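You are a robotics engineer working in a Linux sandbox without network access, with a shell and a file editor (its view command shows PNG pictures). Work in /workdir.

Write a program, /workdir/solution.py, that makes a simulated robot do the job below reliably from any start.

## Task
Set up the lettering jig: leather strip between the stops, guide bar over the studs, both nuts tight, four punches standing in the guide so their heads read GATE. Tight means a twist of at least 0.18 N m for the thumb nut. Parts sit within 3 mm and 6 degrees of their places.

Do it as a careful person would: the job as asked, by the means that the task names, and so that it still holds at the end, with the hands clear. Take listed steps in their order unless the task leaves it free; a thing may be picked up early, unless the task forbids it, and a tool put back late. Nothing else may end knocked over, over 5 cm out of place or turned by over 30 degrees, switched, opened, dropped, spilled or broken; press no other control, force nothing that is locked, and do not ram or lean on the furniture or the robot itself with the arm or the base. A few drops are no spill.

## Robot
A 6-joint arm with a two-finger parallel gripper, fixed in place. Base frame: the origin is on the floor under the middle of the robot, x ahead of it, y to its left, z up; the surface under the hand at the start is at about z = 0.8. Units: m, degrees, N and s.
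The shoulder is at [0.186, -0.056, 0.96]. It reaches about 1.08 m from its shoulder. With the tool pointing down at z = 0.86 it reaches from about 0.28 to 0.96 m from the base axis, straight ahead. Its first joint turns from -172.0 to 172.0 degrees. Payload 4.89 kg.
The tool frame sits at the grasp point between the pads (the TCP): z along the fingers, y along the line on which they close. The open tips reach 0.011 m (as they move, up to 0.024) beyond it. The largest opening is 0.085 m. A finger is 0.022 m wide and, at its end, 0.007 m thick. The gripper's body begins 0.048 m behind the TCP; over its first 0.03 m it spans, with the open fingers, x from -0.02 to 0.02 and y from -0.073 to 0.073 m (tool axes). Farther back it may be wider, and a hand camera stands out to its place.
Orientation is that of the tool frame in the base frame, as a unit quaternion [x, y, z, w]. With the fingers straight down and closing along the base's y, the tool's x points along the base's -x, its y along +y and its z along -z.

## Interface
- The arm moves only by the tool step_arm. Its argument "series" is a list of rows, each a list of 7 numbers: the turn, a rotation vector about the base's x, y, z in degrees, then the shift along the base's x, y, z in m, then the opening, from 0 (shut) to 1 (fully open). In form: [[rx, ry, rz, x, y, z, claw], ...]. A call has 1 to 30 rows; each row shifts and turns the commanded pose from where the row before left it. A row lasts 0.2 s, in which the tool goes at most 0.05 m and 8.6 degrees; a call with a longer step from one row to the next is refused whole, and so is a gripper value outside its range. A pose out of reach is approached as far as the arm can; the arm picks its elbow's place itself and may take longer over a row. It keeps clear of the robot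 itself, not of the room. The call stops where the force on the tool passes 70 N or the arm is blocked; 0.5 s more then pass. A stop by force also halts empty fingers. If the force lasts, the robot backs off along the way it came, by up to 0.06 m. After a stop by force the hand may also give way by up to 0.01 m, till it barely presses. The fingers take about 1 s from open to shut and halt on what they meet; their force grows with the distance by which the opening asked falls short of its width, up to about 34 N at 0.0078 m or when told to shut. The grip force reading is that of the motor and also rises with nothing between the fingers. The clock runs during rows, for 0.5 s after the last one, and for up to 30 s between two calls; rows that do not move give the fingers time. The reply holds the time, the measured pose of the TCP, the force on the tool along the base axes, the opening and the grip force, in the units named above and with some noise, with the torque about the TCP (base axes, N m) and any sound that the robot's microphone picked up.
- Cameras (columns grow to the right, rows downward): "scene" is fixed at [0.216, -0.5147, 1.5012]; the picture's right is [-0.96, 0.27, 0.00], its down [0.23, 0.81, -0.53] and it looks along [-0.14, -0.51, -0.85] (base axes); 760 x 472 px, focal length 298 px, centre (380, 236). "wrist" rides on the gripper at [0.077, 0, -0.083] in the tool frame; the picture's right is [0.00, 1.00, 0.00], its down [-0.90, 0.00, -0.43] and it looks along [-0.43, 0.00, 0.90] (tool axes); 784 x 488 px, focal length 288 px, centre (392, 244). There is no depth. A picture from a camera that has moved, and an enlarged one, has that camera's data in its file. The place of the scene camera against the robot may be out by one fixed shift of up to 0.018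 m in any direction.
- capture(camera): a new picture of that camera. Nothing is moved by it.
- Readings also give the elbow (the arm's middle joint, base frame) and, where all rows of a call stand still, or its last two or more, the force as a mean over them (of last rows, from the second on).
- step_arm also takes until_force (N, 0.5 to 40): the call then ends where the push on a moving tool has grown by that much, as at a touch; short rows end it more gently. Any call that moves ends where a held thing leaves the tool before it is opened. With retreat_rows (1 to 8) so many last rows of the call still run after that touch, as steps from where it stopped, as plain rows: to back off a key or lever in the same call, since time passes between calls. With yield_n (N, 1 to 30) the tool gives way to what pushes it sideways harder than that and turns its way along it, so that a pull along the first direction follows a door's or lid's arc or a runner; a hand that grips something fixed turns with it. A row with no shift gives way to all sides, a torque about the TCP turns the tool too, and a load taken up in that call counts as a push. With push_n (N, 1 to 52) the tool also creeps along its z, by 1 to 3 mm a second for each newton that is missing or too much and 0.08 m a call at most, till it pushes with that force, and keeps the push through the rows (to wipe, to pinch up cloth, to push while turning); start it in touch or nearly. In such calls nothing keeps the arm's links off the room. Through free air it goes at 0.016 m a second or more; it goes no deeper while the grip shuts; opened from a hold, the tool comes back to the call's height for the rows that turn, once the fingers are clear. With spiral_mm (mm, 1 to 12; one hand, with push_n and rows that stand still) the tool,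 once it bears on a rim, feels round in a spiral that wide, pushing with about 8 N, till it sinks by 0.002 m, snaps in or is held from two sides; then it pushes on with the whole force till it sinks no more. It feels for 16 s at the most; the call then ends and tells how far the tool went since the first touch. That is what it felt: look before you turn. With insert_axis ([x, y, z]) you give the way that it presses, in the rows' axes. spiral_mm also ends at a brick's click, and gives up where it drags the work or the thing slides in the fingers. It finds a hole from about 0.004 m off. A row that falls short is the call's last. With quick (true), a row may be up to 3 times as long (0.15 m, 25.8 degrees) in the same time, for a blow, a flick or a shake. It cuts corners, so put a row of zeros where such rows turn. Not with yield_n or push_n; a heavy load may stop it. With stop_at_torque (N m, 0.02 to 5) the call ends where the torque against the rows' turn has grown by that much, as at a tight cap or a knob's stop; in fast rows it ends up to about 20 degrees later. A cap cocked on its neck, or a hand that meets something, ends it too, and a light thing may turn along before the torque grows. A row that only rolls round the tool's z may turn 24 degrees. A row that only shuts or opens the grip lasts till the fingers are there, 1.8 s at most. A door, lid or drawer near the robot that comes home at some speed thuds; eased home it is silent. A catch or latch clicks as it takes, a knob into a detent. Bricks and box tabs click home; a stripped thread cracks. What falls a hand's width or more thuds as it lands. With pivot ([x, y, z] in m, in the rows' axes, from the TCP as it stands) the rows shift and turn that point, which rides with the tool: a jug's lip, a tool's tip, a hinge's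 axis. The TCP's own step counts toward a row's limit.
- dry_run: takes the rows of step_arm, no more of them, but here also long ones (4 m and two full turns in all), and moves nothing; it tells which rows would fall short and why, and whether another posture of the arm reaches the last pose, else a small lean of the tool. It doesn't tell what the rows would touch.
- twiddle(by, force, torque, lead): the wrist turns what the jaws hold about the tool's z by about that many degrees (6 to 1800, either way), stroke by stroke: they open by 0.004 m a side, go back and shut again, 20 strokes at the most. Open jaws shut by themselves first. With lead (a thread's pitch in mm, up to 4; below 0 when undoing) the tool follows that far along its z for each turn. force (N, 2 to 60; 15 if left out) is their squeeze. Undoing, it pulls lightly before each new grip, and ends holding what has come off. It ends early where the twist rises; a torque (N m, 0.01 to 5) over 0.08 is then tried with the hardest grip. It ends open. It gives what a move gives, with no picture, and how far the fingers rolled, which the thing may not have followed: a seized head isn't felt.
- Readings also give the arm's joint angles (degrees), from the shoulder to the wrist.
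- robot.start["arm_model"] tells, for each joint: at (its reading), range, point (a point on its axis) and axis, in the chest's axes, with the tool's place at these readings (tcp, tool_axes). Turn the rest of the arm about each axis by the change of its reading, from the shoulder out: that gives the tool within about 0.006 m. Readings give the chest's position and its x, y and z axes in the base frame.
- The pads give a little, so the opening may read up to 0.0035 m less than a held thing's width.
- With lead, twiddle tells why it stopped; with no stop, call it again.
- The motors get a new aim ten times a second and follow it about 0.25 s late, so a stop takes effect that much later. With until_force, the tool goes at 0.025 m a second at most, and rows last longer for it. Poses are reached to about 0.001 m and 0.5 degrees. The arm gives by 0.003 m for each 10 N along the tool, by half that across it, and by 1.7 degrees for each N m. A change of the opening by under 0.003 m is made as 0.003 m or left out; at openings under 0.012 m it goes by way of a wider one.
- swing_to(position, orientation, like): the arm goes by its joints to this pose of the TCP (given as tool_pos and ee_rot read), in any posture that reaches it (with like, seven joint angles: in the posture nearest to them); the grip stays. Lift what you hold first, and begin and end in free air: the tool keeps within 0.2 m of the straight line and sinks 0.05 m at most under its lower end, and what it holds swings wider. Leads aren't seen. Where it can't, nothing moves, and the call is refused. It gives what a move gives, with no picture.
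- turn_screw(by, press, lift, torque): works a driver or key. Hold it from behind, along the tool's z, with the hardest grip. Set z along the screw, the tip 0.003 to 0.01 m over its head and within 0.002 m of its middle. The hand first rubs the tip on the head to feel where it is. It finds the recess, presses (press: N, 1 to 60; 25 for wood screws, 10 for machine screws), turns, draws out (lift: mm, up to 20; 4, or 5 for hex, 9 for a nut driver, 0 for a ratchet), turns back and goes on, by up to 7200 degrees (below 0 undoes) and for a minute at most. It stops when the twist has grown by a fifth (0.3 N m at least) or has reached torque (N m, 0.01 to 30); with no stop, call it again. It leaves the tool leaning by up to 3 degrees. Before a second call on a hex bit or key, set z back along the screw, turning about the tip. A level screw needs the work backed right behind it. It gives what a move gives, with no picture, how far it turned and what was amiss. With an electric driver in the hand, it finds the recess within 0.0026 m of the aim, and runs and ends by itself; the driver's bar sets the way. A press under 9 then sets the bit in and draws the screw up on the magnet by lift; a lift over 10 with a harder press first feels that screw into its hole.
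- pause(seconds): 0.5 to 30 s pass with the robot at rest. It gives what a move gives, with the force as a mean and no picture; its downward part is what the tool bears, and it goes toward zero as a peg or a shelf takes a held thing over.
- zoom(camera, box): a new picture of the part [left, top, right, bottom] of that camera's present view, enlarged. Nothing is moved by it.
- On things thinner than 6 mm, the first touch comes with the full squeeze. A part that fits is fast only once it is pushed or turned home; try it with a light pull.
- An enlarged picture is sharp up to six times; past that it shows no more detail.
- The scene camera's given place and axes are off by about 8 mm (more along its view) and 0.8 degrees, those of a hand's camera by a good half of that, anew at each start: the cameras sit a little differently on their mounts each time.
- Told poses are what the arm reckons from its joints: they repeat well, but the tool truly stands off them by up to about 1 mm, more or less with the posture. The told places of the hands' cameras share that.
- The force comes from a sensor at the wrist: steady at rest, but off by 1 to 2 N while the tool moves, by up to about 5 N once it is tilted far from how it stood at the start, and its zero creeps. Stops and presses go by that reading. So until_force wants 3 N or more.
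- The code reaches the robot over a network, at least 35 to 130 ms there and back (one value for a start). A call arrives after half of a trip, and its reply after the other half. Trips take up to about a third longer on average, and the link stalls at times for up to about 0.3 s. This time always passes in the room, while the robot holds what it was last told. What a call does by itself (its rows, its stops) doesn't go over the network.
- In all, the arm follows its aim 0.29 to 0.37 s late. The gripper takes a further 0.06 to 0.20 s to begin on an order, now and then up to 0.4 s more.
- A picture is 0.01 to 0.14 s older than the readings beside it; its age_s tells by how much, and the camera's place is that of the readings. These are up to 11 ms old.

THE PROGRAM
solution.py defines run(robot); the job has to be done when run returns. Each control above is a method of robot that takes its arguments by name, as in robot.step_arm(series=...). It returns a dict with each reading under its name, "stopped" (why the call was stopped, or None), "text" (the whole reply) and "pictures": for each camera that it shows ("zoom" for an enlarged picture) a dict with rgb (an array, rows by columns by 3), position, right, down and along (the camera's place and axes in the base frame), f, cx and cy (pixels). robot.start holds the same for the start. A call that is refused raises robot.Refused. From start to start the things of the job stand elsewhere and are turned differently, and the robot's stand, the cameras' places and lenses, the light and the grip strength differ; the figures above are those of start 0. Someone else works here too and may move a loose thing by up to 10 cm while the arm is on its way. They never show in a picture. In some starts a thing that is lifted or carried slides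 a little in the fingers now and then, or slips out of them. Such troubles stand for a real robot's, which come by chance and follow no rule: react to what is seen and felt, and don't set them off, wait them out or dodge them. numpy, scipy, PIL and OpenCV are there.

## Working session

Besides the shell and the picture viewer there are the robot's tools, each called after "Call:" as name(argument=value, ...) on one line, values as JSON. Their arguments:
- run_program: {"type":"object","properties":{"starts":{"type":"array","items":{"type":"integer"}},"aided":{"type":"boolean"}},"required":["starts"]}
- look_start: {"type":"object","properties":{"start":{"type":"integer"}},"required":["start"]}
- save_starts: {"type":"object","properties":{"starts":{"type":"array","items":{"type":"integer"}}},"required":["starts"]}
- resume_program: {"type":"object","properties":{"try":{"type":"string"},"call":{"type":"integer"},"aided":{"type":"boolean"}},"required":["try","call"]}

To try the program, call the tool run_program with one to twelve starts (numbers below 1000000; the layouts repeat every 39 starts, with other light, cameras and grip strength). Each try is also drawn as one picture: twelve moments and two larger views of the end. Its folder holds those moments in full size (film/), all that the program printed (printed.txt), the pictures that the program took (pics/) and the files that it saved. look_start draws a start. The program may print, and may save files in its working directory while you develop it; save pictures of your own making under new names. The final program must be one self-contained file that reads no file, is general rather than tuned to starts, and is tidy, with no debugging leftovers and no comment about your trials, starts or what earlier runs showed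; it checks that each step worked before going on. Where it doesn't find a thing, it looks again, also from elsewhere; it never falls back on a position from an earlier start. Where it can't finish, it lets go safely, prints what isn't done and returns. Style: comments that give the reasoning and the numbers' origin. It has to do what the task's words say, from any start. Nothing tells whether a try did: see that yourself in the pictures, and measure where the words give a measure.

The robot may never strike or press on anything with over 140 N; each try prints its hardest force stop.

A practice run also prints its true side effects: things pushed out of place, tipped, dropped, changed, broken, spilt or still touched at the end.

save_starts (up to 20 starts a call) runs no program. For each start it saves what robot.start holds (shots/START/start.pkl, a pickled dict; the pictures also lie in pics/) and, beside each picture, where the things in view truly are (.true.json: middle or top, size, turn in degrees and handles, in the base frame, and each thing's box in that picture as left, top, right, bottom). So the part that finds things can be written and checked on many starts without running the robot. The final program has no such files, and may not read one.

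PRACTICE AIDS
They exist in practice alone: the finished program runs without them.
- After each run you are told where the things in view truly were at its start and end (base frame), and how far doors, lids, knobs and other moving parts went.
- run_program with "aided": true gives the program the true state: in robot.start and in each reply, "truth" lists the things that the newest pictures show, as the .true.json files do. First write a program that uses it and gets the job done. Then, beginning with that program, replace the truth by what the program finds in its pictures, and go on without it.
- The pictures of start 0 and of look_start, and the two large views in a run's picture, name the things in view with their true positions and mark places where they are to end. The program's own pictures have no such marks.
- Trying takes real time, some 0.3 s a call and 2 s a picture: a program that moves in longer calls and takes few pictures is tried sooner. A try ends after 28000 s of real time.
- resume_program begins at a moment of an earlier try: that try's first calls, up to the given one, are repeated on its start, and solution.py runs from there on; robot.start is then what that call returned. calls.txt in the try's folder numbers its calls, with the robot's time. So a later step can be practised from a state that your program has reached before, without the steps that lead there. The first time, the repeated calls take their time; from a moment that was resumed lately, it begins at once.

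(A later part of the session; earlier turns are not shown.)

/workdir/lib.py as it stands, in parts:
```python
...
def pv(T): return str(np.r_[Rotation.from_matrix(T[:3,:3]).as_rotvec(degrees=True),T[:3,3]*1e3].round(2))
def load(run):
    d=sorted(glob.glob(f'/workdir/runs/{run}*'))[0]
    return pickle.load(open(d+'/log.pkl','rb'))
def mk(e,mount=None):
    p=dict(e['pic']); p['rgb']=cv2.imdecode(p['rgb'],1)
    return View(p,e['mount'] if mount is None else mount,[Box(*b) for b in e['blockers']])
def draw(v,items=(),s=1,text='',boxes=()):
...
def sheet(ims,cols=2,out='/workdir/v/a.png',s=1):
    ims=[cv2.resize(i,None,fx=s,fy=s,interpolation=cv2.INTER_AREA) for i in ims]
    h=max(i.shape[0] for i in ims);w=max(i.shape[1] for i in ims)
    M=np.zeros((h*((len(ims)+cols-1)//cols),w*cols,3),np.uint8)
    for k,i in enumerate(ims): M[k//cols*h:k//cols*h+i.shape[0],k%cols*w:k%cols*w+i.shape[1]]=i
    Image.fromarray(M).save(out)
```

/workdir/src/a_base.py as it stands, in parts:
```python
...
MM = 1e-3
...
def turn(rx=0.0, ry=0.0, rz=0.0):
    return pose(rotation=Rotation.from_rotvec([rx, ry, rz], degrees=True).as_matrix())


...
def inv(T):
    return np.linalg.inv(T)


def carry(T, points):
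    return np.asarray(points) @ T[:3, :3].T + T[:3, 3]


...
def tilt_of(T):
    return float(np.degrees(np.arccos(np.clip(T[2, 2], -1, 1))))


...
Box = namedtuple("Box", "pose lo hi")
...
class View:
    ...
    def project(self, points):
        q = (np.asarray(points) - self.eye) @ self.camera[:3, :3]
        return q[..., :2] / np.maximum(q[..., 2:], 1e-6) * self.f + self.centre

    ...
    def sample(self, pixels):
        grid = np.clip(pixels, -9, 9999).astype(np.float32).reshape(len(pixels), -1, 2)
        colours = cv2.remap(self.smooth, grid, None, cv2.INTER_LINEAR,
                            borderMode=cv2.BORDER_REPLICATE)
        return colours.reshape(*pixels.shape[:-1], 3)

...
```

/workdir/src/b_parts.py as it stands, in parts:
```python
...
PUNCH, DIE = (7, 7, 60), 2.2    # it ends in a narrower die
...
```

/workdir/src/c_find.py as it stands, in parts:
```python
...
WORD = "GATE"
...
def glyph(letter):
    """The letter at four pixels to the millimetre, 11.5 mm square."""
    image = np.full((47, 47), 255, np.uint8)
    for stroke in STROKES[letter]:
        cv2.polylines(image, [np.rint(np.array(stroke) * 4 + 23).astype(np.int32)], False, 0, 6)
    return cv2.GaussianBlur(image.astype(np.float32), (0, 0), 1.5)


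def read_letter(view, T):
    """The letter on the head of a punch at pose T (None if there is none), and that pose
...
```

View /workdir/v/a.png

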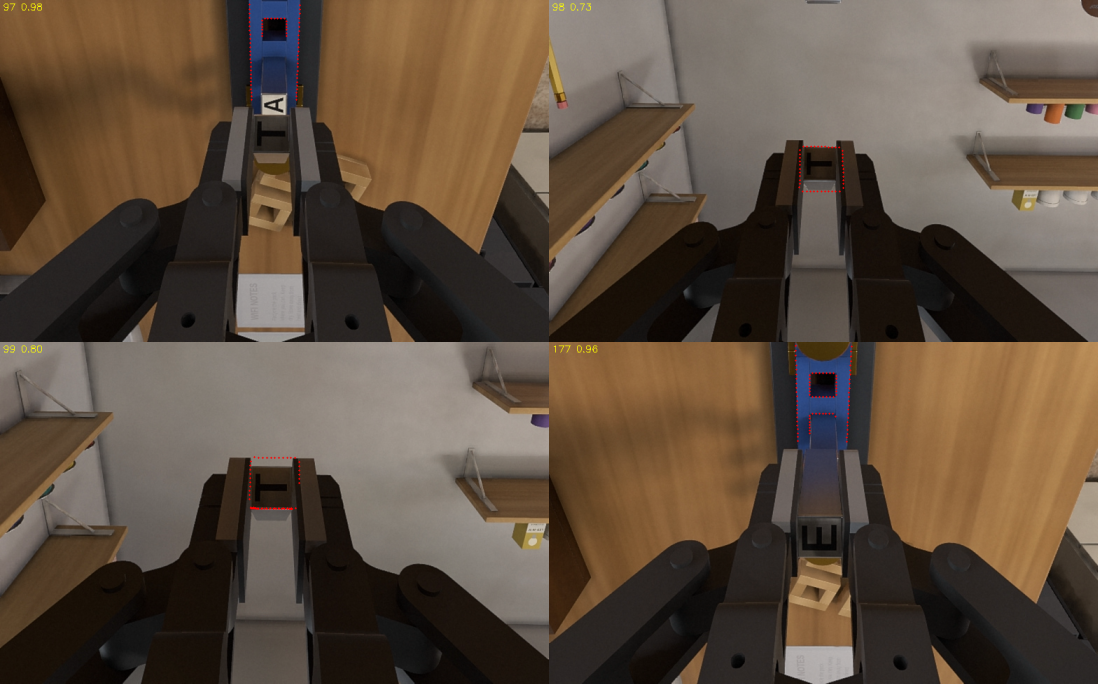

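```bash
cd /workdir && cat src/c_find.py
```

```text
# ---------------------------------------------------------------- recognising parts

def is_grey(colours):
    rgb = np.median(colours, 0)
    return np.ptp(rgb) < 0.25 * rgb.max() + 5


def is_blue(colours):
    return blueness(np.median(colours, 0)) > 0.1


def is_leather(colours):
    """Plain tan: unlike the red fob's, its green stands well over its blue."""
    red, green, blue = np.median(colours, 0)
    plain = np.median(np.abs(np.diff(np.log(colours[:, 1] + 5)))) < 0.06
    return plain and blue < 0.75 * red and 0 <= red - green < 3.2 * (green - blue)


def is_metal(colours):
    """Brass and steel mirror the room, so they may be anything but blue."""
    return blueness(np.median(colours, 0)) < 0.08


def is_white(colours):
    rgb = np.median(colours, 0)
    return np.ptp(rgb) < 0.35 * rgb.max() and rgb.max() > 60


class Shape:
    """A kind of part.

    outline: its top edges as it stands upright; edges: those that an eye sees then, and
    body: those it sees in any pose; boxes: its bulk; face, hue: where to read its colour,
    and the test for that; period: the turn after which it looks the same (0: round);
    levels: likely heights of its underside over the desk (mm); sway: how far it may be
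    expected to tilt about its x and y (degrees); toppled: its other ways of resting on
    the desk, each a quarter turn further from upright.
    """

    def __init__(self, outline, edges, boxes, face, hue, period, levels, sway,
                 body=None, toppled=()):
        self.outline, self.edges, self.body, self.boxes = outline, edges, body or edges, boxes
        self.face, self.hue = face[:, :3] * MM, hue
        self.period, self.levels = period, DESK + np.array(levels) * MM
        self.freedom = (*sway, 5, 10, 10, 8)
        self.rests = [np.eye(4), *toppled]
        self.top = np.array([0, 0, outline[:, 2].mean() * MM])
        self.middle = corners(boxes[:1]).mean(0)
        self.flip = about(self.middle, turn(rx=180))
        self.radius = np.linalg.norm(outline[:, :2], axis=1).max() * MM
        # One for each pair of opposite faces.
        self.normals = np.array([(0, 0, 1), *map(heading, range(0, 180, 90 if period else 15))])

    def coloured(self, view, T):
        colours = view.colours(carry(T, self.face))
        return len(colours) > 0.2 * len(self.face) and self.hue(colours)

    def yaws(self, cell, around=None):
        """Turns to try, so close that no edge moves by more than about a cell."""
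        if not self.period:
            return [0.0 if around is None else around]
        step = min(np.degrees(1.3 * cell / self.radius), 6.0)
        if around is None:
            return np.arange(0, self.period, step)
        return around + step * np.arange(-int(9 / step), int(9 / step) + 1)


def block(half_x, half_y, top, foot=0):
    return box((-half_x, -half_y, foot), (half_x, half_y, top))


A_JIG = Shape(np.vstack([rectangle(-PLATE[0], PLATE[0], -PLATE[1], PLATE[1], PLATE[2]), STOPS]),
              jig_edges,
              [block(*PLATE)] + [box((x - 3, -3, 0), (x + 3, 3, STUD_TOP)) for x in (-STUD_X, STUD_X)],
              rectangle(-85, 85, -27, 27, PLATE[2]), is_grey, 180, [0], (0, 0))
A_STRIP = Shape(STRIP_TOP, strip_edges, [block(*STRIP)],
                rectangle(-42, 42, -8, 8, STRIP[2]), is_leather, 180, [10, 0, 18], (1, 5))
A_BAR = Shape(np.vstack([rectangle(-BAR[0], BAR[0], -BAR[1], BAR[1], BAR[2]), BAR_HOLES]),
              bar_edges, [block(*BAR)],
              rectangle(-85, 85, -11, 11, BAR[2]), is_blue, 180, [0, 10, 19, 35], (5, 5))
A_NUT = Shape(np.vstack([NUT_BORE, NUT_RIM]), nut_edges,
              [block(NUT_R, NUT_R * 0.42, NUT_TOP)._replace(pose=turn(rz=a))
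               for a in (0, 45, 90, 135)],
              arc((0, 0, NUT_TOP), 9, 12), is_metal, 0, [0], (2, 2),
              toppled=[shift(-(NUT_HUB + NUT_TOP) / 2 * MM, 0, (NUT_R - 1) * MM) @ turn(ry=90),
                       shift(z=NUT_TOP * MM) @ turn(ry=180)])
# Steel mirrors the desk, so a standing punch is known by its label alone.
A_PUNCH = Shape(LABEL, label_edges, [block(*PUNCH, foot=DIE), block(6, 6, DIE)],
                rectangle(-5.7, 5.7, -5.7, 5.7, PUNCH[2], 2), is_white, 90, [RACK_FLOOR], (0, 0),
                body=punch_edges,
                toppled=[shift(-PUNCH[2] / 2 * MM, 0, PUNCH[0] * MM) @ turn(ry=90)])

WORD = "GATE"
NUTS = ("first nut", "second nut")
SHAPES = {"jig": A_JIG, "strip": A_STRIP, "bar": A_BAR,
          **dict.fromkeys(NUTS, A_NUT), **dict.fromkeys(WORD, A_PUNCH)}

Seen = namedtuple("Seen", "shape pose")


def bulk(seen):
    return placed(seen.pose, seen.shape.boxes)


def solid(seen):
    """Points all through a part, 2 mm apart; a nut's boxes are cut to its wheel and hub."""
    points = filled(seen.shape.boxes, 0.002)
    if seen.shape is A_NUT:
        x, y, z = points.T / MM
        points = points[np.hypot(x, y) < np.where(z > NUT_HUB, NUT_R, HUB_R)]
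    return carry(seen.pose, points)


def top_of(seen):
    return carry(seen.pose, seen.shape.top)


def middle_of(seen):
    return carry(seen.pose, seen.shape.middle)


def normals_of(seen):
    return seen.shape.normals @ seen.pose[:3, :3].T


def on_desk(seen):
    return lowest(bulk(seen)) < DESK + 0.003


def upright(seen):
    """A punch may lean by some 15 degrees in the rack's wide holes."""
    return tilt_of(seen.pose) < 20


def guesses(view, shape, point, radius, cell, levels, yaw=None, count=1):
    """Places near the line of sight to `point` where outline and colour suit the shape."""
    found = []
    for level in levels:
        centre = view.onto(view.project(point), level + shape.top[2])
        found += candidates(view, shape.outline, level, centre, radius,
                            shape.yaws(cell, yaw), cell, count)
    kept = []
    for score, T in sorted(found, key=lambda guess: -guess[0]):
        # Of the same thing, guessed at several levels, the best guess is enough.
        pixel = view.project(carry(T, shape.top))
        again = any(np.linalg.norm(view.project(carry(K, shape.top)) - pixel)
                    * view.pixel_size(T[:3, 3]) < 0.5 * shape.radius for _, K in kept)
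        if not again and shape.coloured(view, T):
            kept.append((score, T))
    return kept


def crossing(eyes, points):
    """The point nearest to the lines from the eyes through the points."""
    across = [np.eye(3) - np.outer(d, d) for d in unit(np.array(points) - eyes)]
    return np.linalg.solve(sum(across), sum(a @ eye for a, eye in zip(across, eyes)))


def right_way_up(views, shape, T):
    """The part at pose T; a nut's outline is much the same upside down, but its hub shows."""
    if shape is A_NUT and T[2, 2] > 0.5 and support(views, lambda _: HUB_RIM, T @ shape.flip)[0] > 0.4:
        T = refine(views, nut_edges, T @ shape.flip, shape.freedom).pose
    return Seen(shape, T)


def is_clear(views, shape, fit):
    """Whether the edges bear a fit out. Parts that are there reach 0.85 to 1, wood grain and
    print stay under 0.7. The edges of steel are fainter, and those of the strip on the shaded
    desk may be fainter still; but it is redder than the wood all round."""
    if shape is A_STRIP and 0.55 < fit.support <= 0.72:
        outward, redder = 1.5 * np.cross(STRIP_TOP[:, 3:], [0, 0, 1]), []
        for view in views:
            within, without = (carry(fit.pose, (STRIP_TOP[:, :3] + s * outward) * MM) for s in (-1, 2))
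            ratio = (view.sample(view.project(within)) + 8) / (view.sample(view.project(without)) + 8)
            redder += list((ratio[:, 0] > 1.04 * ratio[:, 1])[view.sees(within)])
        return np.mean(redder) > 0.85
    return fit.support > (0.68 if shape is A_PUNCH and len(views) > 2 else 0.72)


def measure(views, near, radius=0.02):
    """An upright part's pose from one or two views, given roughly where it is; None if it
    is not there."""
    shape, yaw = near.shape, yaw_of(near.pose)
    found = [guesses(view, shape, top_of(near), radius, min(shape.radius / 16, 0.001),
                     [near.pose[2, 3]], yaw) for view in views]
    starts = [near.pose]
    if all(found):
        tops = [carry(f[0][1], shape.top) for f in found]
        top = crossing([v.eye for v in views], tops) if len(views) > 1 else tops[0]
        starts.append(flat(top - shape.top,
                           np.mean([wrap(yaw_of(f[0][1]) - yaw) for f in found]) + yaw))
    freedom = shape.freedom
    if len(views) == 1:         # only a long part's size tells its distance
        freedom = ON_DESK if shape.radius < 0.04 else (*freedom[:5], 5)
    fit = best_fit(views, shape.edges, starts, freedom)
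    if shape is A_STRIP and len(views) > 1:     # it may lean sideways on something
        leaning = best_fit(views, shape.edges, [fit.pose @ turn(rx=a) for a in (-25, 25)])
        fit = leaning if leaning.support > fit.support + 0.05 else fit
    there = (is_clear(views, shape, fit) and fit.pose[2, 3] > DESK - 0.012
             and any(shape.coloured(view, fit.pose) for view in views))
    return right_way_up(views, shape, fit.pose) if there else None


def bare_desk(views, sample):
    """Map of the bare desk: no view shows an edge there, it has the hue of the `sample`
    area, and it hangs together with that area, which the floor does not.
    Also a map of where nothing stands higher than a punch, as a view shows wood past it."""
    hues, seen, edges = [], [], []
    for view in views:
        pixels = view.project(PLAN)
        light = np.log(view.sample(pixels) + 15)
        hues.append(cv2.blur(light - light.mean(2, keepdims=True), (3, 3)))
        shown = view.inside(pixels)
        shown[shown] = view.sees(PLAN[shown])
        seen.append(room_in(shown) > 0.012)
        # Grain and soft shadows change brightness by under 25 % a cell, and hue by 16 %.
        steps = cv2.morphologyEx(light.mean(2), cv2.MORPH_GRADIENT, np.ones((3, 3)))
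        edges.append(seen[-1] & (steps > 0.25))
    hues, seen, edges = np.array(hues), np.array(seen), np.array(edges)
    wood = seen & (np.linalg.norm(hues - np.median(hues[seen & sample], 0), axis=3) < 0.16)
    bare = wood.any(0) & ~edges.any(0)
    overlooked = [room_in(plain)[cells_of(view.onto(view.project(PLAN + [0, 0, z]), DESK))] > 0.01
                  for view, plain in zip(views, wood & ~edges) for z in np.linspace(0, 0.07, 4)]
    _, patches = cv2.connectedComponents((room_in(bare) > 2.2 * CELL).astype(np.uint8))
    joined = np.isin(patches, patches[sample & (patches > 0)])
    return (widened(joined.astype(np.uint8), 2) > 0,
            cv2.medianBlur(np.any(overlooked, 0).astype(np.uint8), 11) > 0)


def blue_spots(view):
    """Middles of the blue patches that have about the guide bar's size, the bluest first."""
    blue = blueness(view.smooth)
    mask = cv2.morphologyEx((blue > 0.2).astype(np.uint8), cv2.MORPH_CLOSE, np.ones((3, 3)))
    count, labels = cv2.connectedComponents(mask)
    spots = []
    for k in range(1, count):
        points = view.onto(np.argwhere(labels == k)[:, ::-1], DESK + 0.012)
        centre, sides, _ = cv2.minAreaRect(points[:, :2].astype(np.float32))
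        # Seen at a slant, its 18 mm of height add to its width.
        if 0.12 < max(sides) < 0.23 and 0.02 < min(sides) < 0.08 and 0.3 < np.hypot(*centre) < 1.1:
            spots.append((-np.median(blue[labels == k]), *centre))
    return [np.array([x, y, DESK]) for _, x, y in sorted(spots)]


# ---------------------------------------------------------------- reading letters

# Middle lines of the letters' strokes, mm from the label's middle.
STROKES = {
    "G": [[(3.5, 2.9), (1.8, 4.1), (-0.5, 4.2), (-2.7, 3.1), (-3.9, 1), (-3.9, -1), (-2.7, -3.1),
           (-0.5, -4.2), (1.8, -4.1), (3.7, -3.2), (3.7, -0.7), (0.9, -0.7)]],
    "A": [[(-3.9, -4.4), (0, 4.4), (3.9, -4.4)], [(-2.6, -2), (2.6, -2)]],
    "T": [[(-3.6, 4.2), (3.6, 4.2)], [(0, 4.2), (0, -4.4)]],
    "E": [[(3.3, 4.2), (-2.7, 4.2), (-2.7, -4.2), (3.3, -4.2)], [(-2.7, 0.2), (3.0, 0.2)]],
}


def glyph(letter):
    """The letter at four pixels to the millimetre, 11.5 mm square."""
    image = np.full((47, 47), 255, np.uint8)
    for stroke in STROKES[letter]:
        cv2.polylines(image, [np.rint(np.array(stroke) * 4 + 23).astype(np.int32)], False, 0, 6)
    return cv2.GaussianBlur(image.astype(np.float32), (0, 0), 1.5)


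def read_letter(view, T):
    """The letter on the head of a punch at pose T (None if there is none), and that pose
    turned so that its x runs along the letter's line."""
    x, y = np.meshgrid(*[np.linspace(-7.25, 7.25, 59)] * 2)     # T may be 1.5 mm off
    label = np.dstack([x, y, np.full_like(x, PUNCH[2])]) * MM
    scores = []
    for spin in (0, 90, 180, 270):
        image = view.sample(view.project(carry(T @ turn(rz=spin), label))).mean(2)
        image = cv2.GaussianBlur(image, (0, 0), 1.5)
        scores += [(cv2.matchTemplate(image, glyph(letter), cv2.TM_CCOEFF_NORMED).max(),
                    letter, spin) for letter in WORD]
    score, letter, spin = max(scores)
    # The right letter correlates by 0.8 and more, a wrong one by under 0.65.
    return (letter if score > 0.72 else None), T @ turn(rz=spin)


# ---------------------------------------------------------------- parts that have fallen

DIRECTIONS = 12                 # edges are sorted into so many


def edge_maps(view, pixel_size, reaches, masked):
    """For each direction, how well an edge that runs so is borne out at each pixel: by
    edges within `reaches` mm, beyond what grain and clutter give anywhere around."""
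    free = np.pad(np.ones(view.size[::-1] - 2, np.float32), 1)
    for b in masked:
        outline = view.project(corners([b], MM)).clip(-5000, 5000).astype(np.int32)
        cv2.fillConvexPoly(free, cv2.convexHull(outline), 0)
    field, maps = edge_directions(view.smooth, 4.0), []
    for doubled in np.arange(DIRECTIONS) * 360 / DIRECTIONS:
        sharp = (np.maximum(field @ -heading(doubled)[:2], 0) ** 2 * free).astype(np.float32)
        near = np.mean([widened(sharp, int(reach * MM / pixel_size)) for reach in reaches], 0)
        maps.append((near - 0.7 * cv2.blur(near, (int(0.03 / pixel_size),) * 2)) * free)
    return np.array(maps)


class Scatter:
    """Finds a part that may lie in any way: poses are strewn over the desk and the things
    on it, and those whose edges show best in all views climb to where they show better."""

    def __init__(self, views, shape):
        self.views, self.shape = views, shape
        self.random = np.random.default_rng(0)
        # Forty of the part's edge points, from its middle, for each of 400 lines of sight.
        self.sights = unit(self.random.normal(size=(400, 3)))
        models = [shape.body(shape.middle / MM + 300 * sight) for sight in self.sights]
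        edges = np.array([m[np.linspace(0, len(m) - 1, 40).astype(int)] for m in models])
        self.points, self.ways = edges[..., :3] * MM - shape.middle, edges[..., 3:]

    def merit(self, turns, places, maps):
        total = 0
        for view, edge_map in zip(self.views, maps):
            axes = view.camera[:3, :3]
            rows, middles = turns.transpose(0, 2, 1) @ axes, (places - view.eye) @ axes
            sight = (self.sights @ (rows @ -middles[..., None])[..., 0].T).argmax(0)
            points, ways = self.points[sight] @ rows + middles[:, None], self.ways[sight] @ rows
            rays = points[..., :2] / points[..., 2:]
            ways = ways[..., :2] - rays * ways[..., 2:]
            way = np.rint(np.arctan2(ways[..., 1], ways[..., 0]) * DIRECTIONS / np.pi).astype(int)
            pixels = np.rint(rays * view.f + view.centre).astype(int).clip(0, view.size - 1)
            total = total + edge_map[way % DIRECTIONS, pixels[..., 1], pixels[..., 0]].mean(1)
        return total

    def strewn(self, centre, radius, heights, count):
        """Poses at rest or leaning, let down until they touch what is under them."""
        random, shape = self.random, self.shape
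        rests = random.choice(2 * shape.rests + [turn(rx=90)], count)[:, :3, :3]
        leans = random.normal(size=(count, 3)) * random.choice([0, 0.2, 0.45], (count, 1))
        spins = np.outer(random.uniform(0, 2 * np.pi, count), [0, 0, 1])
        turns = (Rotation.from_rotvec(spins) * Rotation.from_rotvec(leans)).as_matrix() @ rests
        places = centre + random.uniform(-radius, radius, (count, 3)) * [1, 1, 0]
        body = filled(shape.boxes[:1], max(0.012, shape.radius / 5)) - shape.middle
        points = body @ turns.transpose(0, 2, 1) + places[:, None]
        # It may also lie on something unknown, or be sunk in a hole.
        places[:, 2] += ((heights[cells_of(points)] - points[..., 2]).max(1)
                         + random.choice([0, 0, 0.006, -0.006], count))
        return turns, places

    def find(self, centre, radius, obstacles, twins):
        """The likeliest poses near `centre`, clear of the known `twins` of the part."""
        turns, places = self.strewn(centre, radius, relief(obstacles), 80000)
        size = np.mean([view.pixel_size(centre) for view in self.views])
        extent = np.linalg.norm(self.points, axis=2).max()
        for reaches, rounds in (((1.5, 3, 5), ((2000, 3), (1000, 2), (500, 1.5))),
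                                ((0.5, 1, 2), ((300, 1), (200, 0.7), (100, 0.5)))):
            maps = [edge_maps(view, size, reaches, twins) for view in self.views]
            merits = np.hstack([self.merit(turns[k:k + 4000], places[k:k + 4000], maps)
                                for k in range(0, len(places), 4000)])
            for count, stride in rounds:        # so many of the best take steps of so many mm
                best = np.argsort(-merits)[:count]
                turns, places, merits = turns[best], places[best], merits[best]
                for _ in range(12):
                    sway, slide = self.random.normal(size=(2, count, 3)) * stride * MM
                    tried = (Rotation.from_rotvec(sway / extent).as_matrix() @ turns,
                             places + 0.7 * slide)
                    merit = self.merit(*tried, maps)
                    up = merit > merits
                    turns[up], places[up], merits[up] = tried[0][up], tried[1][up], merit[up]
        kept = []
        for k in np.argsort(-merits):
            if all(np.linalg.norm(places[k] - places[j]) > 0.004
                   or turns[k, :, 2] @ turns[j, :, 2] < 0.97 for j in kept):
                kept.append(k)
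        return [pose(places[k], turns[k]) @ pose(-self.shape.middle) for k in kept[:10]]


def measure_fallen(views, shape, T):
    """The support for a part that lies about in pose T, and its pose; None if it is not there."""
    if T[2, 2] < 0 and shape is not A_NUT:      # the others' edges are alike either way up
        T = T @ shape.flip
    fit = refine(views, shape.body, T, ANYHOW, (2, 1.2, 0.7, 0.5))
    seen = right_way_up(views, shape, fit.pose)
    whole = sum(len(shape.body(carry(inv(fit.pose), view.eye) / MM)) for view in views)
    # The edges of steel are faint; but from above, a punch that lies mirrors nothing coloured.
    if shape is A_PUNCH:
        axis = carry(fit.pose, line((0, 0, 5), (0, 0, PUNCH[2] - 5))[:, :3] * MM)
        coloured = upright(seen) or any(len(c) and is_grey(c)
                                        for c in (view.colours(axis) for view in views))
    else:
        coloured = any(shape.coloured(view, fit.pose) for view in views)
    there = (is_clear(views, shape, fit) and fit.seen > 0.45 * whole
             and coloured and middle_of(seen)[2] > DESK - 0.002)
    return (fit.support, seen) if there else None
```

```bash
cd /workdir && cat src/a_base.py
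```

```text
"""Sets up the lettering jig: strip, guide bar, two thumb nuts, punches reading GATE.

Lengths are in metres, angles in degrees, poses are 4 x 4 matrices.
"""
import copy
import itertools
import re
from collections import Counter, namedtuple
from contextlib import suppress

import cv2
import numpy as np
from scipy.spatial.transform import Rotation

MM = 1e-3
DESK = 0.8                      # height of the desk, from the task's description


# ---------------------------------------------------------------- geometry

def pose(position=(0, 0, 0), rotation=None):
    T = np.eye(4)
    T[:3, 3] = position
    if rotation is not None:
        T[:3, :3] = rotation
    return T


def turn(rx=0.0, ry=0.0, rz=0.0):
    return pose(rotation=Rotation.from_rotvec([rx, ry, rz], degrees=True).as_matrix())


def shift(x=0.0, y=0.0, z=0.0):
    return pose((x, y, z))


def flat(position, yaw):
    return pose(position) @ turn(rz=yaw)


def downward(position, yaw):
    """Tool pose with the fingers straight down and the camera's side towards yaw."""
    return flat(position, yaw) @ turn(rx=180)


def nudge(v):
    """Pose from a rotation vector (degrees) and a shift (mm)."""
    return pose(np.asarray(v[3:]) * MM) @ turn(*v[:3])


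def inv(T):
    return np.linalg.inv(T)


def carry(T, points):
    return np.asarray(points) @ T[:3, :3].T + T[:3, 3]


def unit(v):
    return v / np.linalg.norm(v, axis=-1, keepdims=True)


def wrap(angle, period=360.0):
    return (angle + period / 2) % period - period / 2


def bearing(v):
    return float(np.degrees(np.arctan2(v[1], v[0])))


def heading(yaw):
    return np.array([np.cos(np.radians(yaw)), np.sin(np.radians(yaw)), 0.0])


def about(pivot, rotation):
    """The motion that turns things about this point."""
    return pose(pivot) @ rotation @ pose(-np.asarray(pivot))


def yaw_of(T):
    return bearing(T[:3, 0])


def tilt_of(T):
    return float(np.degrees(np.arccos(np.clip(T[2, 2], -1, 1))))


def aligned(T, yaw, period):
    """The same pose of a symmetric part, told with its x as near to `yaw` as can be."""
    off = yaw - yaw_of(T)
    return T @ turn(rz=period * round(off / period) if period else off)


def turn_between(A, B):
    """Rotation vector, about the base axes, that takes pose A to pose B."""
    return Rotation.from_matrix(B[:3, :3] @ A[:3, :3].T).as_rotvec(degrees=True)


def swing(a, b):
    """Rotation vector of the shortest turn from direction a to direction b."""
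    axis = np.cross(a, b)
    sine = np.linalg.norm(axis)
    return axis / max(sine, 1e-9) * np.degrees(np.arctan2(sine, np.dot(a, b)))


def apart(A, B):
    """Distance between two poses, seen from above."""
    return float(np.linalg.norm(A[:2, 3] - B[:2, 3]))


Box = namedtuple("Box", "pose lo hi")


def box(lo, hi, at=np.eye(4)):
    """Box from two opposite corners in mm."""
    return Box(at, np.minimum(lo, hi) * MM, np.maximum(lo, hi) * MM)


def placed(T, boxes):
    return [Box(T @ b.pose, b.lo, b.hi) for b in boxes]


def corners(boxes, margin=0.0):
    return np.vstack([carry(b.pose, list(itertools.product(*zip(b.lo - margin, b.hi + margin))))
                      for b in boxes])


def lowest(boxes):
    return corners(boxes)[:, 2].min()


def highest(boxes):
    return corners(boxes)[:, 2].max()


def filled(boxes, step=0.004):
    """Points all through the boxes."""
    grids = [np.meshgrid(*(np.linspace(lo, hi, int((hi - lo) / step) + 2)
                           for lo, hi in zip(b.lo, b.hi))) for b in boxes]
    return np.vstack([carry(b.pose, np.reshape(g, (3, -1)).T) for b, g in zip(boxes, grids)])


def clearance(points, boxes):
    """Each point's distance to the nearest of the boxes; negative inside one."""
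    least = np.ones(len(points))
    for b in boxes:
        local = carry(inv(b.pose), points)
        out = np.maximum(b.lo - local, local - b.hi)
        gaps = np.linalg.norm(np.maximum(out, 0), axis=1) + np.minimum(out.max(1), 0)
        least = np.minimum(least, gaps)
    return least


def hidden(eye, points, boxes):
    """Which points lie behind (or inside) any of the boxes, seen from the eye."""
    out = np.zeros(len(points), bool)
    for b in boxes:
        to_box = inv(b.pose)
        start = carry(to_box, eye)
        ray = carry(to_box, points) - start
        ray[np.abs(ray) < 1e-9] = 1e-9
        # Shrunk a little, so that a box does not hide its own edges.
        t0, t1 = (b.lo + 0.3 * MM - start) / ray, (b.hi - 0.3 * MM - start) / ray
        enter, leave = np.minimum(t0, t1).max(1), np.maximum(t0, t1).min(1)
        out |= (enter < leave) & (enter < 1) & (leave > 0)
    return out


# Maps have cells of 4 mm and go 1.4 m each way from the base; PLAN holds the cells' places.
CELL, CELLS = 0.004, 350
PLAN = np.dstack(np.meshgrid(*[np.arange(-CELLS, CELLS + 1) * CELL] * 2, [DESK], indexing="ij"))


def cells_of(points):
    index = np.rint(points[..., :2] / CELL).astype(int).clip(-CELLS, CELLS) + CELLS
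    return index[..., 0], index[..., 1]


def relief(boxes, floor=DESK):
    """Map of the boxes' heights."""
    heights = np.full(PLAN.shape[:2], floor, np.float32)
    if boxes:
        points = filled(boxes, 0.003)
        np.maximum.at(heights, cells_of(points), points[:, 2])
    return heights


def room_in(free):
    """Map of the distance to the nearest cell that is not free."""
    return cv2.distanceTransform(free.astype(np.uint8), cv2.DIST_L2, 5) * CELL


def beside(boxes):
    """Map of the distance from the boxes, seen from above."""
    return room_in(relief(boxes) < DESK + MM)


def enclosed(area):
    """Map of the convex hull of an area."""
    hull = cv2.convexHull(np.argwhere(area)[:, ::-1].astype(np.int32))
    return cv2.fillConvexPoly(np.zeros(area.shape, np.uint8), hull, 1) > 0


def widened(image, cells):
    return cv2.dilate(image, cv2.getStructuringElement(cv2.MORPH_ELLIPSE, (2 * cells + 1,) * 2))


# ---------------------------------------------------------------- pictures

class View:
    """A picture with its camera. `mount` corrects the camera's told place."""

    def __init__(self, picture, mount=np.eye(4), blockers=()):
        axes = np.column_stack([picture["right"], picture["down"], picture["along"]])
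        self.told = pose(picture["position"], Rotation.from_matrix(axes).as_matrix())
        self.camera = self.told @ mount
        self.f = float(picture["f"])
        # cx and cy count from the picture's corner, array indices from a pixel's middle.
        self.centre = np.array([picture["cx"], picture["cy"]]) - 0.5
        self.rgb = np.asarray(picture["rgb"], np.float32)
        self.smooth = cv2.GaussianBlur(self.rgb, (0, 0), 0.8)
        self.size = np.array(self.rgb.shape[1::-1])
        self.blockers = list(blockers)

    @property
    def eye(self):
        return self.camera[:3, 3]

    def behind(self, boxes):
        """The same view, knowing that these boxes hide things too."""
        view = copy.copy(self)
        view.blockers = self.blockers + list(boxes)
        return view

    def project(self, points):
        q = (np.asarray(points) - self.eye) @ self.camera[:3, :3]
        return q[..., :2] / np.maximum(q[..., 2:], 1e-6) * self.f + self.centre

    def onto(self, pixels, z):
        """Where the rays through these pixels meet the level z."""
        q = (np.asarray(pixels, float) - self.centre) / self.f
        ray = np.concatenate([q, np.ones_like(q[..., :1])], -1) @ self.camera[:3, :3].T
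        return self.eye + ray * (z - self.eye[2]) / np.minimum(ray[..., 2:], -1e-6)

    def inside(self, pixels, margin=2):
        return ((pixels >= margin) & (pixels < self.size - margin)).all(-1)

    def sees(self, points):
        return self.inside(self.project(points)) & ~hidden(self.eye, points, self.blockers)

    def sample(self, pixels):
        grid = np.clip(pixels, -9, 9999).astype(np.float32).reshape(len(pixels), -1, 2)
        colours = cv2.remap(self.smooth, grid, None, cv2.INTER_LINEAR,
                            borderMode=cv2.BORDER_REPLICATE)
        return colours.reshape(*pixels.shape[:-1], 3)

    def colours(self, points):
        """Colours at those of the points that are in sight."""
        points = points[self.sees(points)]
        return self.sample(self.project(points)) if len(points) else np.zeros((0, 3))

    def pixel_size(self, point):
        return float(np.linalg.norm(point - self.eye)) / self.f


def blueness(rgb):
    """Over 0.25 on the guide bar's paint, around 0 on grey and negative on wood."""
    return (rgb[..., 2] - np.maximum(rgb[..., 0], rgb[..., 1])) / (rgb[..., 2] + 20)
```

```bash
cd /workdir && nproc && cat > t56.py <<'E'
from lib import *
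import sys
out=[]
for d in sorted(glob.glob('runs/03[0-5]*')):
    if not os.path.exists(d+'/log.pkl'): continue
    L,_=pickle.load(open(d+'/log.pkl','rb'))
    for i,e in enumerate(L):
        F=[f for f in e['fits'] if f[0]=='punch_edges']
        if F and e['opening']<0.02 and e['tag']=='g':
            e=dict(e); e['fits']=[F[0],max(F,key=lambda f:f[3])]; out.append((d[5:],i,e))
pickle.dump(out,open('/tmp/heldp.pkl','wb'))
print(len(out))
n=0
for d,i,e in out:
    v=mk(e); f0,fb=e['fits']; held=inv(e['pose'])@f0[1]
    l0,lb=read_letter(v,f0[2])[0],read_letter(v,fb[2])[0]
    err=min([np.linalg.norm(np.array(t['centre'])-carry(fb[2],[0,0,.03]))*1e3 for t in e['truth'] or [] if t['name']=='letter punch'],default=-1)
    if tilt_of(held)>150:
        n+=1
        if not l0 or f0[3]<0.8 or err>2.5: print(d,i,pv(turn(rx=180)@held),'%.2f %.2f'%(f0[3],fb[3]),l0,lb,'err %.1f'%err)
print(n)
E
python3 t56.py
```

```text
2
217
030_start12 126 [  0.    -0.     0.    -0.35  -0.   -54.69] 0.92 0.92 None None err 1.6
030_start12 135 [ -0.     0.     0.     0.55   0.   -54.95] 0.88 0.88 None None err 0.1
030_start12 144 [ -0.     0.     0.     0.37  -0.   -55.  ] 0.92 0.92 None None err 2.1
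030_start12 153 [ -0.     0.    -0.     0.07  -0.   -55.26] 0.93 0.93 None None err 1.5
030_start24 143 [  0.     0.    -0.     0.06  -0.   -55.26] 0.88 0.88 None None err 1.4
030_start24 161 [  0.     0.    -0.     0.24   0.   -55.35] 0.87 0.87 None None err 0.7
030_start54 148 [ -0.    -0.     0.     0.01   0.   -54.95] 0.76 0.82 G G err 5.7
030_start54 157 [ -0.    -0.    -0.     0.22   0.   -55.22] 0.73 0.82 A A err 2.9
034_start10 97 [  0.    -0.     0.    -0.28  -0.   -55.66] 0.46 0.81 None None err 39.2
034_start10 177 [ -0.     0.    -0.     0.51  -0.   -54.94] 0.68 0.78 None E err 2.8
034_start62 97 [ -0.    -0.    -0.     0.25  -0.   -56.08] 0.90 0.90 None None err 4.2
034_start64 93 [ -0.   -10.     0.     6.17  -0.   -56.33] 0.71 0.89 T T err 3.6
034_start73 65 [  0.    -0.     0.     0.26  -0.   -53.68] 0.91 0.91 None None err 0.7
034_start73 72 [  0.    -0.    -0.    -0.24   0.   -55.33] 0.90 0.90 A A err 2.5
034_start73 81 [ -0.     0.    -0.    -0.53  -0.   -56.93] 0.90 0.90 None None err 1.0
034_start74 79 [ -0.    -0.    -0.    -0.     0.   -55.47] 0.86 0.86 None None err 0.9
034_start74 88 [  0.    -0.    -0.    -0.03  -0.   -54.93] 0.79 0.89 None None err 1.8
034_start74 97 [ -0.    -0.     0.     0.22   0.   -54.98] 0.84 0.84 None None err 2.3
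034_start74 106 [ -0.    -0.    -0.     0.25  -0.   -55.28] 0.86 0.86 None None err 0.7
035_start10 130 [ -0.    -0.    -0.    -0.36  -0.   -55.31] 0.86 0.86 None None err 0.4
035_start10 140 [ -0.    -0.     0.    -0.25  -0.   -55.88] 0.81 0.81 None None err 0.8
035_start10 150 [  0.     0.    -0.     0.08  -0.   -54.91] 0.90 0.90 None None err 1.1
035_start10 179 [   0.     -0.   -180.      0.15   -0.    -54.05] 0.90 0.90 None None err 1.6
035_start10 189 [ -0.     0.    -0.    -0.29   0.   -55.25] 0.86 0.86 None None err 1.5
035_start10 220 [ -0.     0.    -0.     0.52   0.   -54.42] 0.92 0.92 None None err 1.9
035_start10 251 [ -0.     0.     0.    -0.04  -0.   -54.82] 0.91 0.91 None None err 2.2
035_start127 160 [  0.    -0.     0.     0.12  -0.   -54.7 ] 0.92 0.92 None None err 1.7
035_start127 161 [ -0.01  -0.51  -0.04  -0.19   0.04 -55.92] 0.88 0.88 None None err 2.2
035_start127 171 [  0.03  -0.65  -0.01   0.42  -0.05 -55.33] 0.90 0.90 None None err 1.0
035_start127 180 [  0.    -0.    -0.     0.14  -0.   -54.93] 0.92 0.92 None None err 1.2
035_start127 209 [  0.     0.    -0.     0.01  -0.   -54.76] 0.89 0.89 None None err 1.2
035_start127 210 [ -0.28  -0.52  -0.02  -0.03   0.27 -56.92] 0.83 0.83 None None err 1.7
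035_start127 290 [  0.01   0.1   -0.01   0.54   0.02 -55.92] 0.76 0.92 None None err 1.3
035_start64 174 [ -0.     0.    -0.     0.19  -0.   -54.74] 0.88 0.88 None None err 2.8
035_start64 184 [  0.     0.     0.     0.11  -0.   -54.92] 0.85 0.85 None None err 1.1
035_start66 197 [ -0.    -0.     0.     0.54   0.   -54.99] 0.83 0.83 None None err 0.4
035_start66 207 [ -0.    -0.     0.    -0.13  -0.   -55.21] 0.79 0.81 None None err 3.1
035_start66 217 [  0.    -0.    -0.     0.37   0.   -54.99] 0.84 0.84 None None err 0.9
035_start66 247 [   1.11   -0.05 -179.99   -0.22   -0.02  -56.09] 0.89 0.89 T T err 3.3
035_start75 105 [  0.    -0.     0.     0.43  -0.   -55.61] 0.74 0.76 None None err 2.6
035_start76 224 [   0.      0.   -180.     -0.68    0.    -55.55] 0.95 0.95 None None err 1.3
035_start77 160 [ -0.     0.     0.    -0.44   0.   -54.92] 0.44 0.80 None None err 27.9
035_start77 207 [  0.     0.    -0.    -0.01  -0.   -55.42] 0.92 0.92 None None err 0.6
035_start93 124 [  0.02  -0.2    0.02  -0.63   0.04 -56.8 ] 0.87 0.87 A A err 2.7
035_start93 133 [ -0.     0.     0.    -0.03  -0.   -56.6 ] 0.80 0.82 T None err 8.0
035_start93 167 [ -0.     0.    90.04   0.42  -0.   -74.06] 0.80 0.80 None None err 0.5
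035_start93 168 [  0.4    0.21  90.03  -0.2   -0.   -74.42] 0.92 0.92 None None err 0.7
147
```

```bash
cd /workdir && cat > t57.py <<'E'
from lib import *
import sys
out=pickle.load(open('/tmp/heldp.pkl','rb'))
ims=[]
for key in sys.argv[1:]:
    d,i,e=[o for o in out if f'{o[0]}:{o[1]}'==key][0]
    v=mk(e); fb=e['fits'][1]; v.blockers=[Box(*b) for b in fb[4]]
    ims.append(draw(v,[(punch_edges,fb[2])],1,'')[:,242:542].copy()); cv2.putText(ims[-1],key,(4,14),0,.45,(255,255,0),1)
sheet(ims,4)
E
python3 t57.py 030_start12:126 030_start54:148 034_start62:97 034_start74:88 035_start10:130 035_start66:207 035_start93:133 035_start93:167
```

```text
(no output)
```

View /workdir/v/a.png

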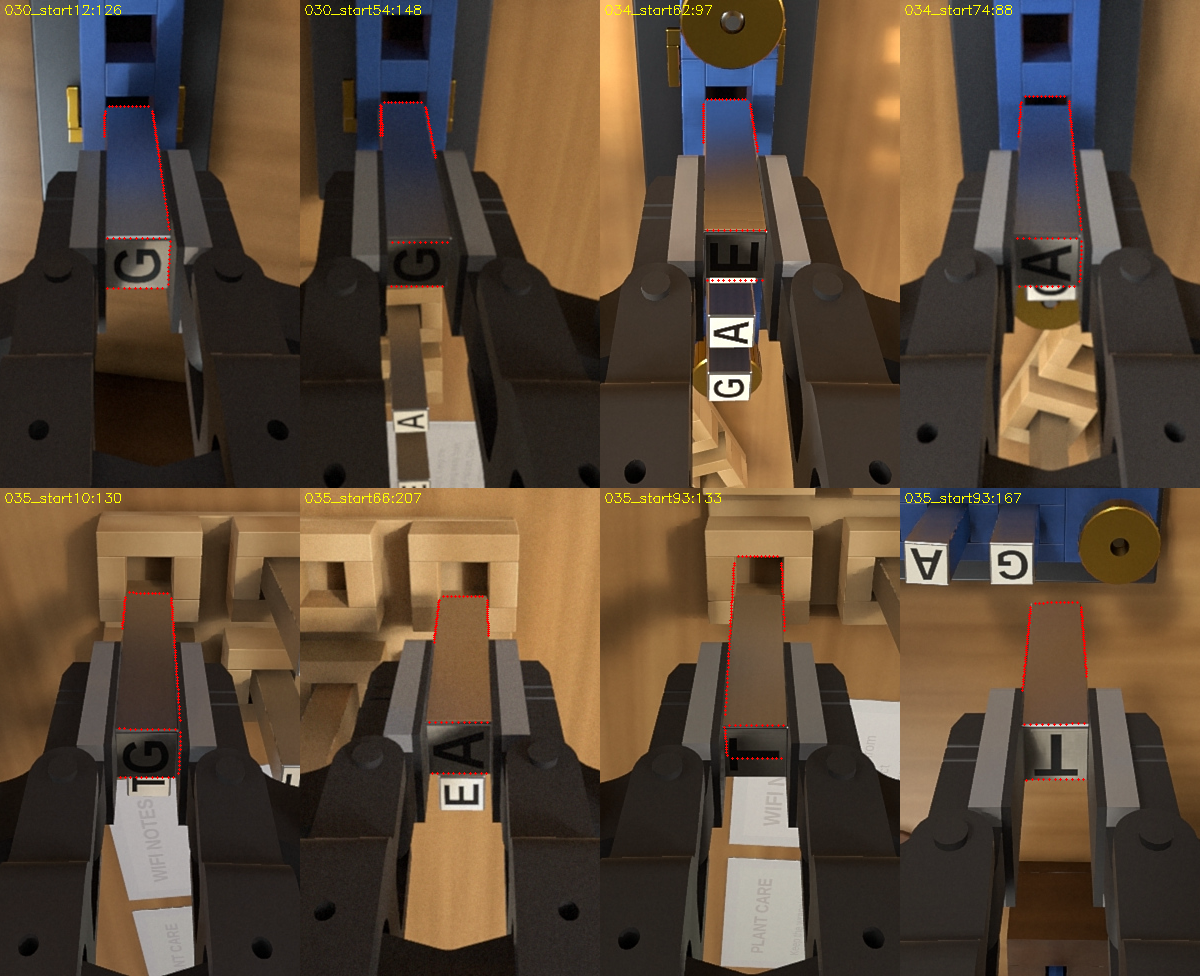

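```bash
cd /workdir && cat > t58.py <<'E'
from lib import *
import sys,time
out=pickle.load(open('/tmp/heldp.pkl','rb'))
def sharpened(im):
    im=np.log(im+10); return cv2.GaussianBlur(im,(0,0),1.5)-cv2.GaussianBlur(im,(0,0),8)
def lit(im):
    im=cv2.GaussianBlur(im,(0,0),1.5)+5
    return im/cv2.morphologyEx(im,cv2.MORPH_CLOSE,np.ones((15,15)))
G={l:glyph(l) for l in WORD}
def match(view,T,f):
    x, y = np.meshgrid(*[np.linspace(-7.25, 7.25, 59)] * 2)
    label = np.dstack([x, y, np.full_like(x, PUNCH[2])]) * MM
    image=f(view.sample(view.project(carry(T,label))).mean(2))
    return sorted([(round(float(cv2.matchTemplate(np.ascontiguousarray(np.rot90(image,k)),G[l],cv2.TM_CCOEFF_NORMED).max()),2),l,k) for l in WORD for k in range(4)])[::-1]
if __name__=='__main__':
  R=[]
  for d,i,e in out:
    v=mk(e); f0,fb=e['fits']; held=inv(e['pose'])@f0[1]
    if tilt_of(held)>150:
        a=match(v,fb[2],lambda im:cv2.GaussianBlur(im,(0,0),1.5)); b=match(v,fb[2],lit)
        R.append((a[0][0],b[0][0],b[1][0]))
        if b[0][0]<0.78: print(d,i,a[0],b[:2],match(v,f0[2],lit)[0])
  print(np.percentile(R,[0,5,25,50,75,100],axis=0))
E
python3 t58.py
```

```text
034_start10 97 (0.49, 'A', 2) [(0.59, 'A', 2), (0.48, 'T', 0)] (0.54, 'T', 2)
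035_start77 160 (0.33, 'T', 0) [(0.44, 'T', 0), (0.3, 'E', 3)] (0.11, 'T', 2)
035_start93 133 (0.35, 'T', 1) [(0.47, 'T', 1), (0.41, 'G', 3)] (0.98, 'T', 0)
[[0.33 0.44 0.3 ]
 [0.6  0.9  0.48]
 [0.71 0.94 0.53]
 [0.83 0.95 0.57]
 [0.89 0.96 0.64]
 [0.96 0.98 0.73]]
```

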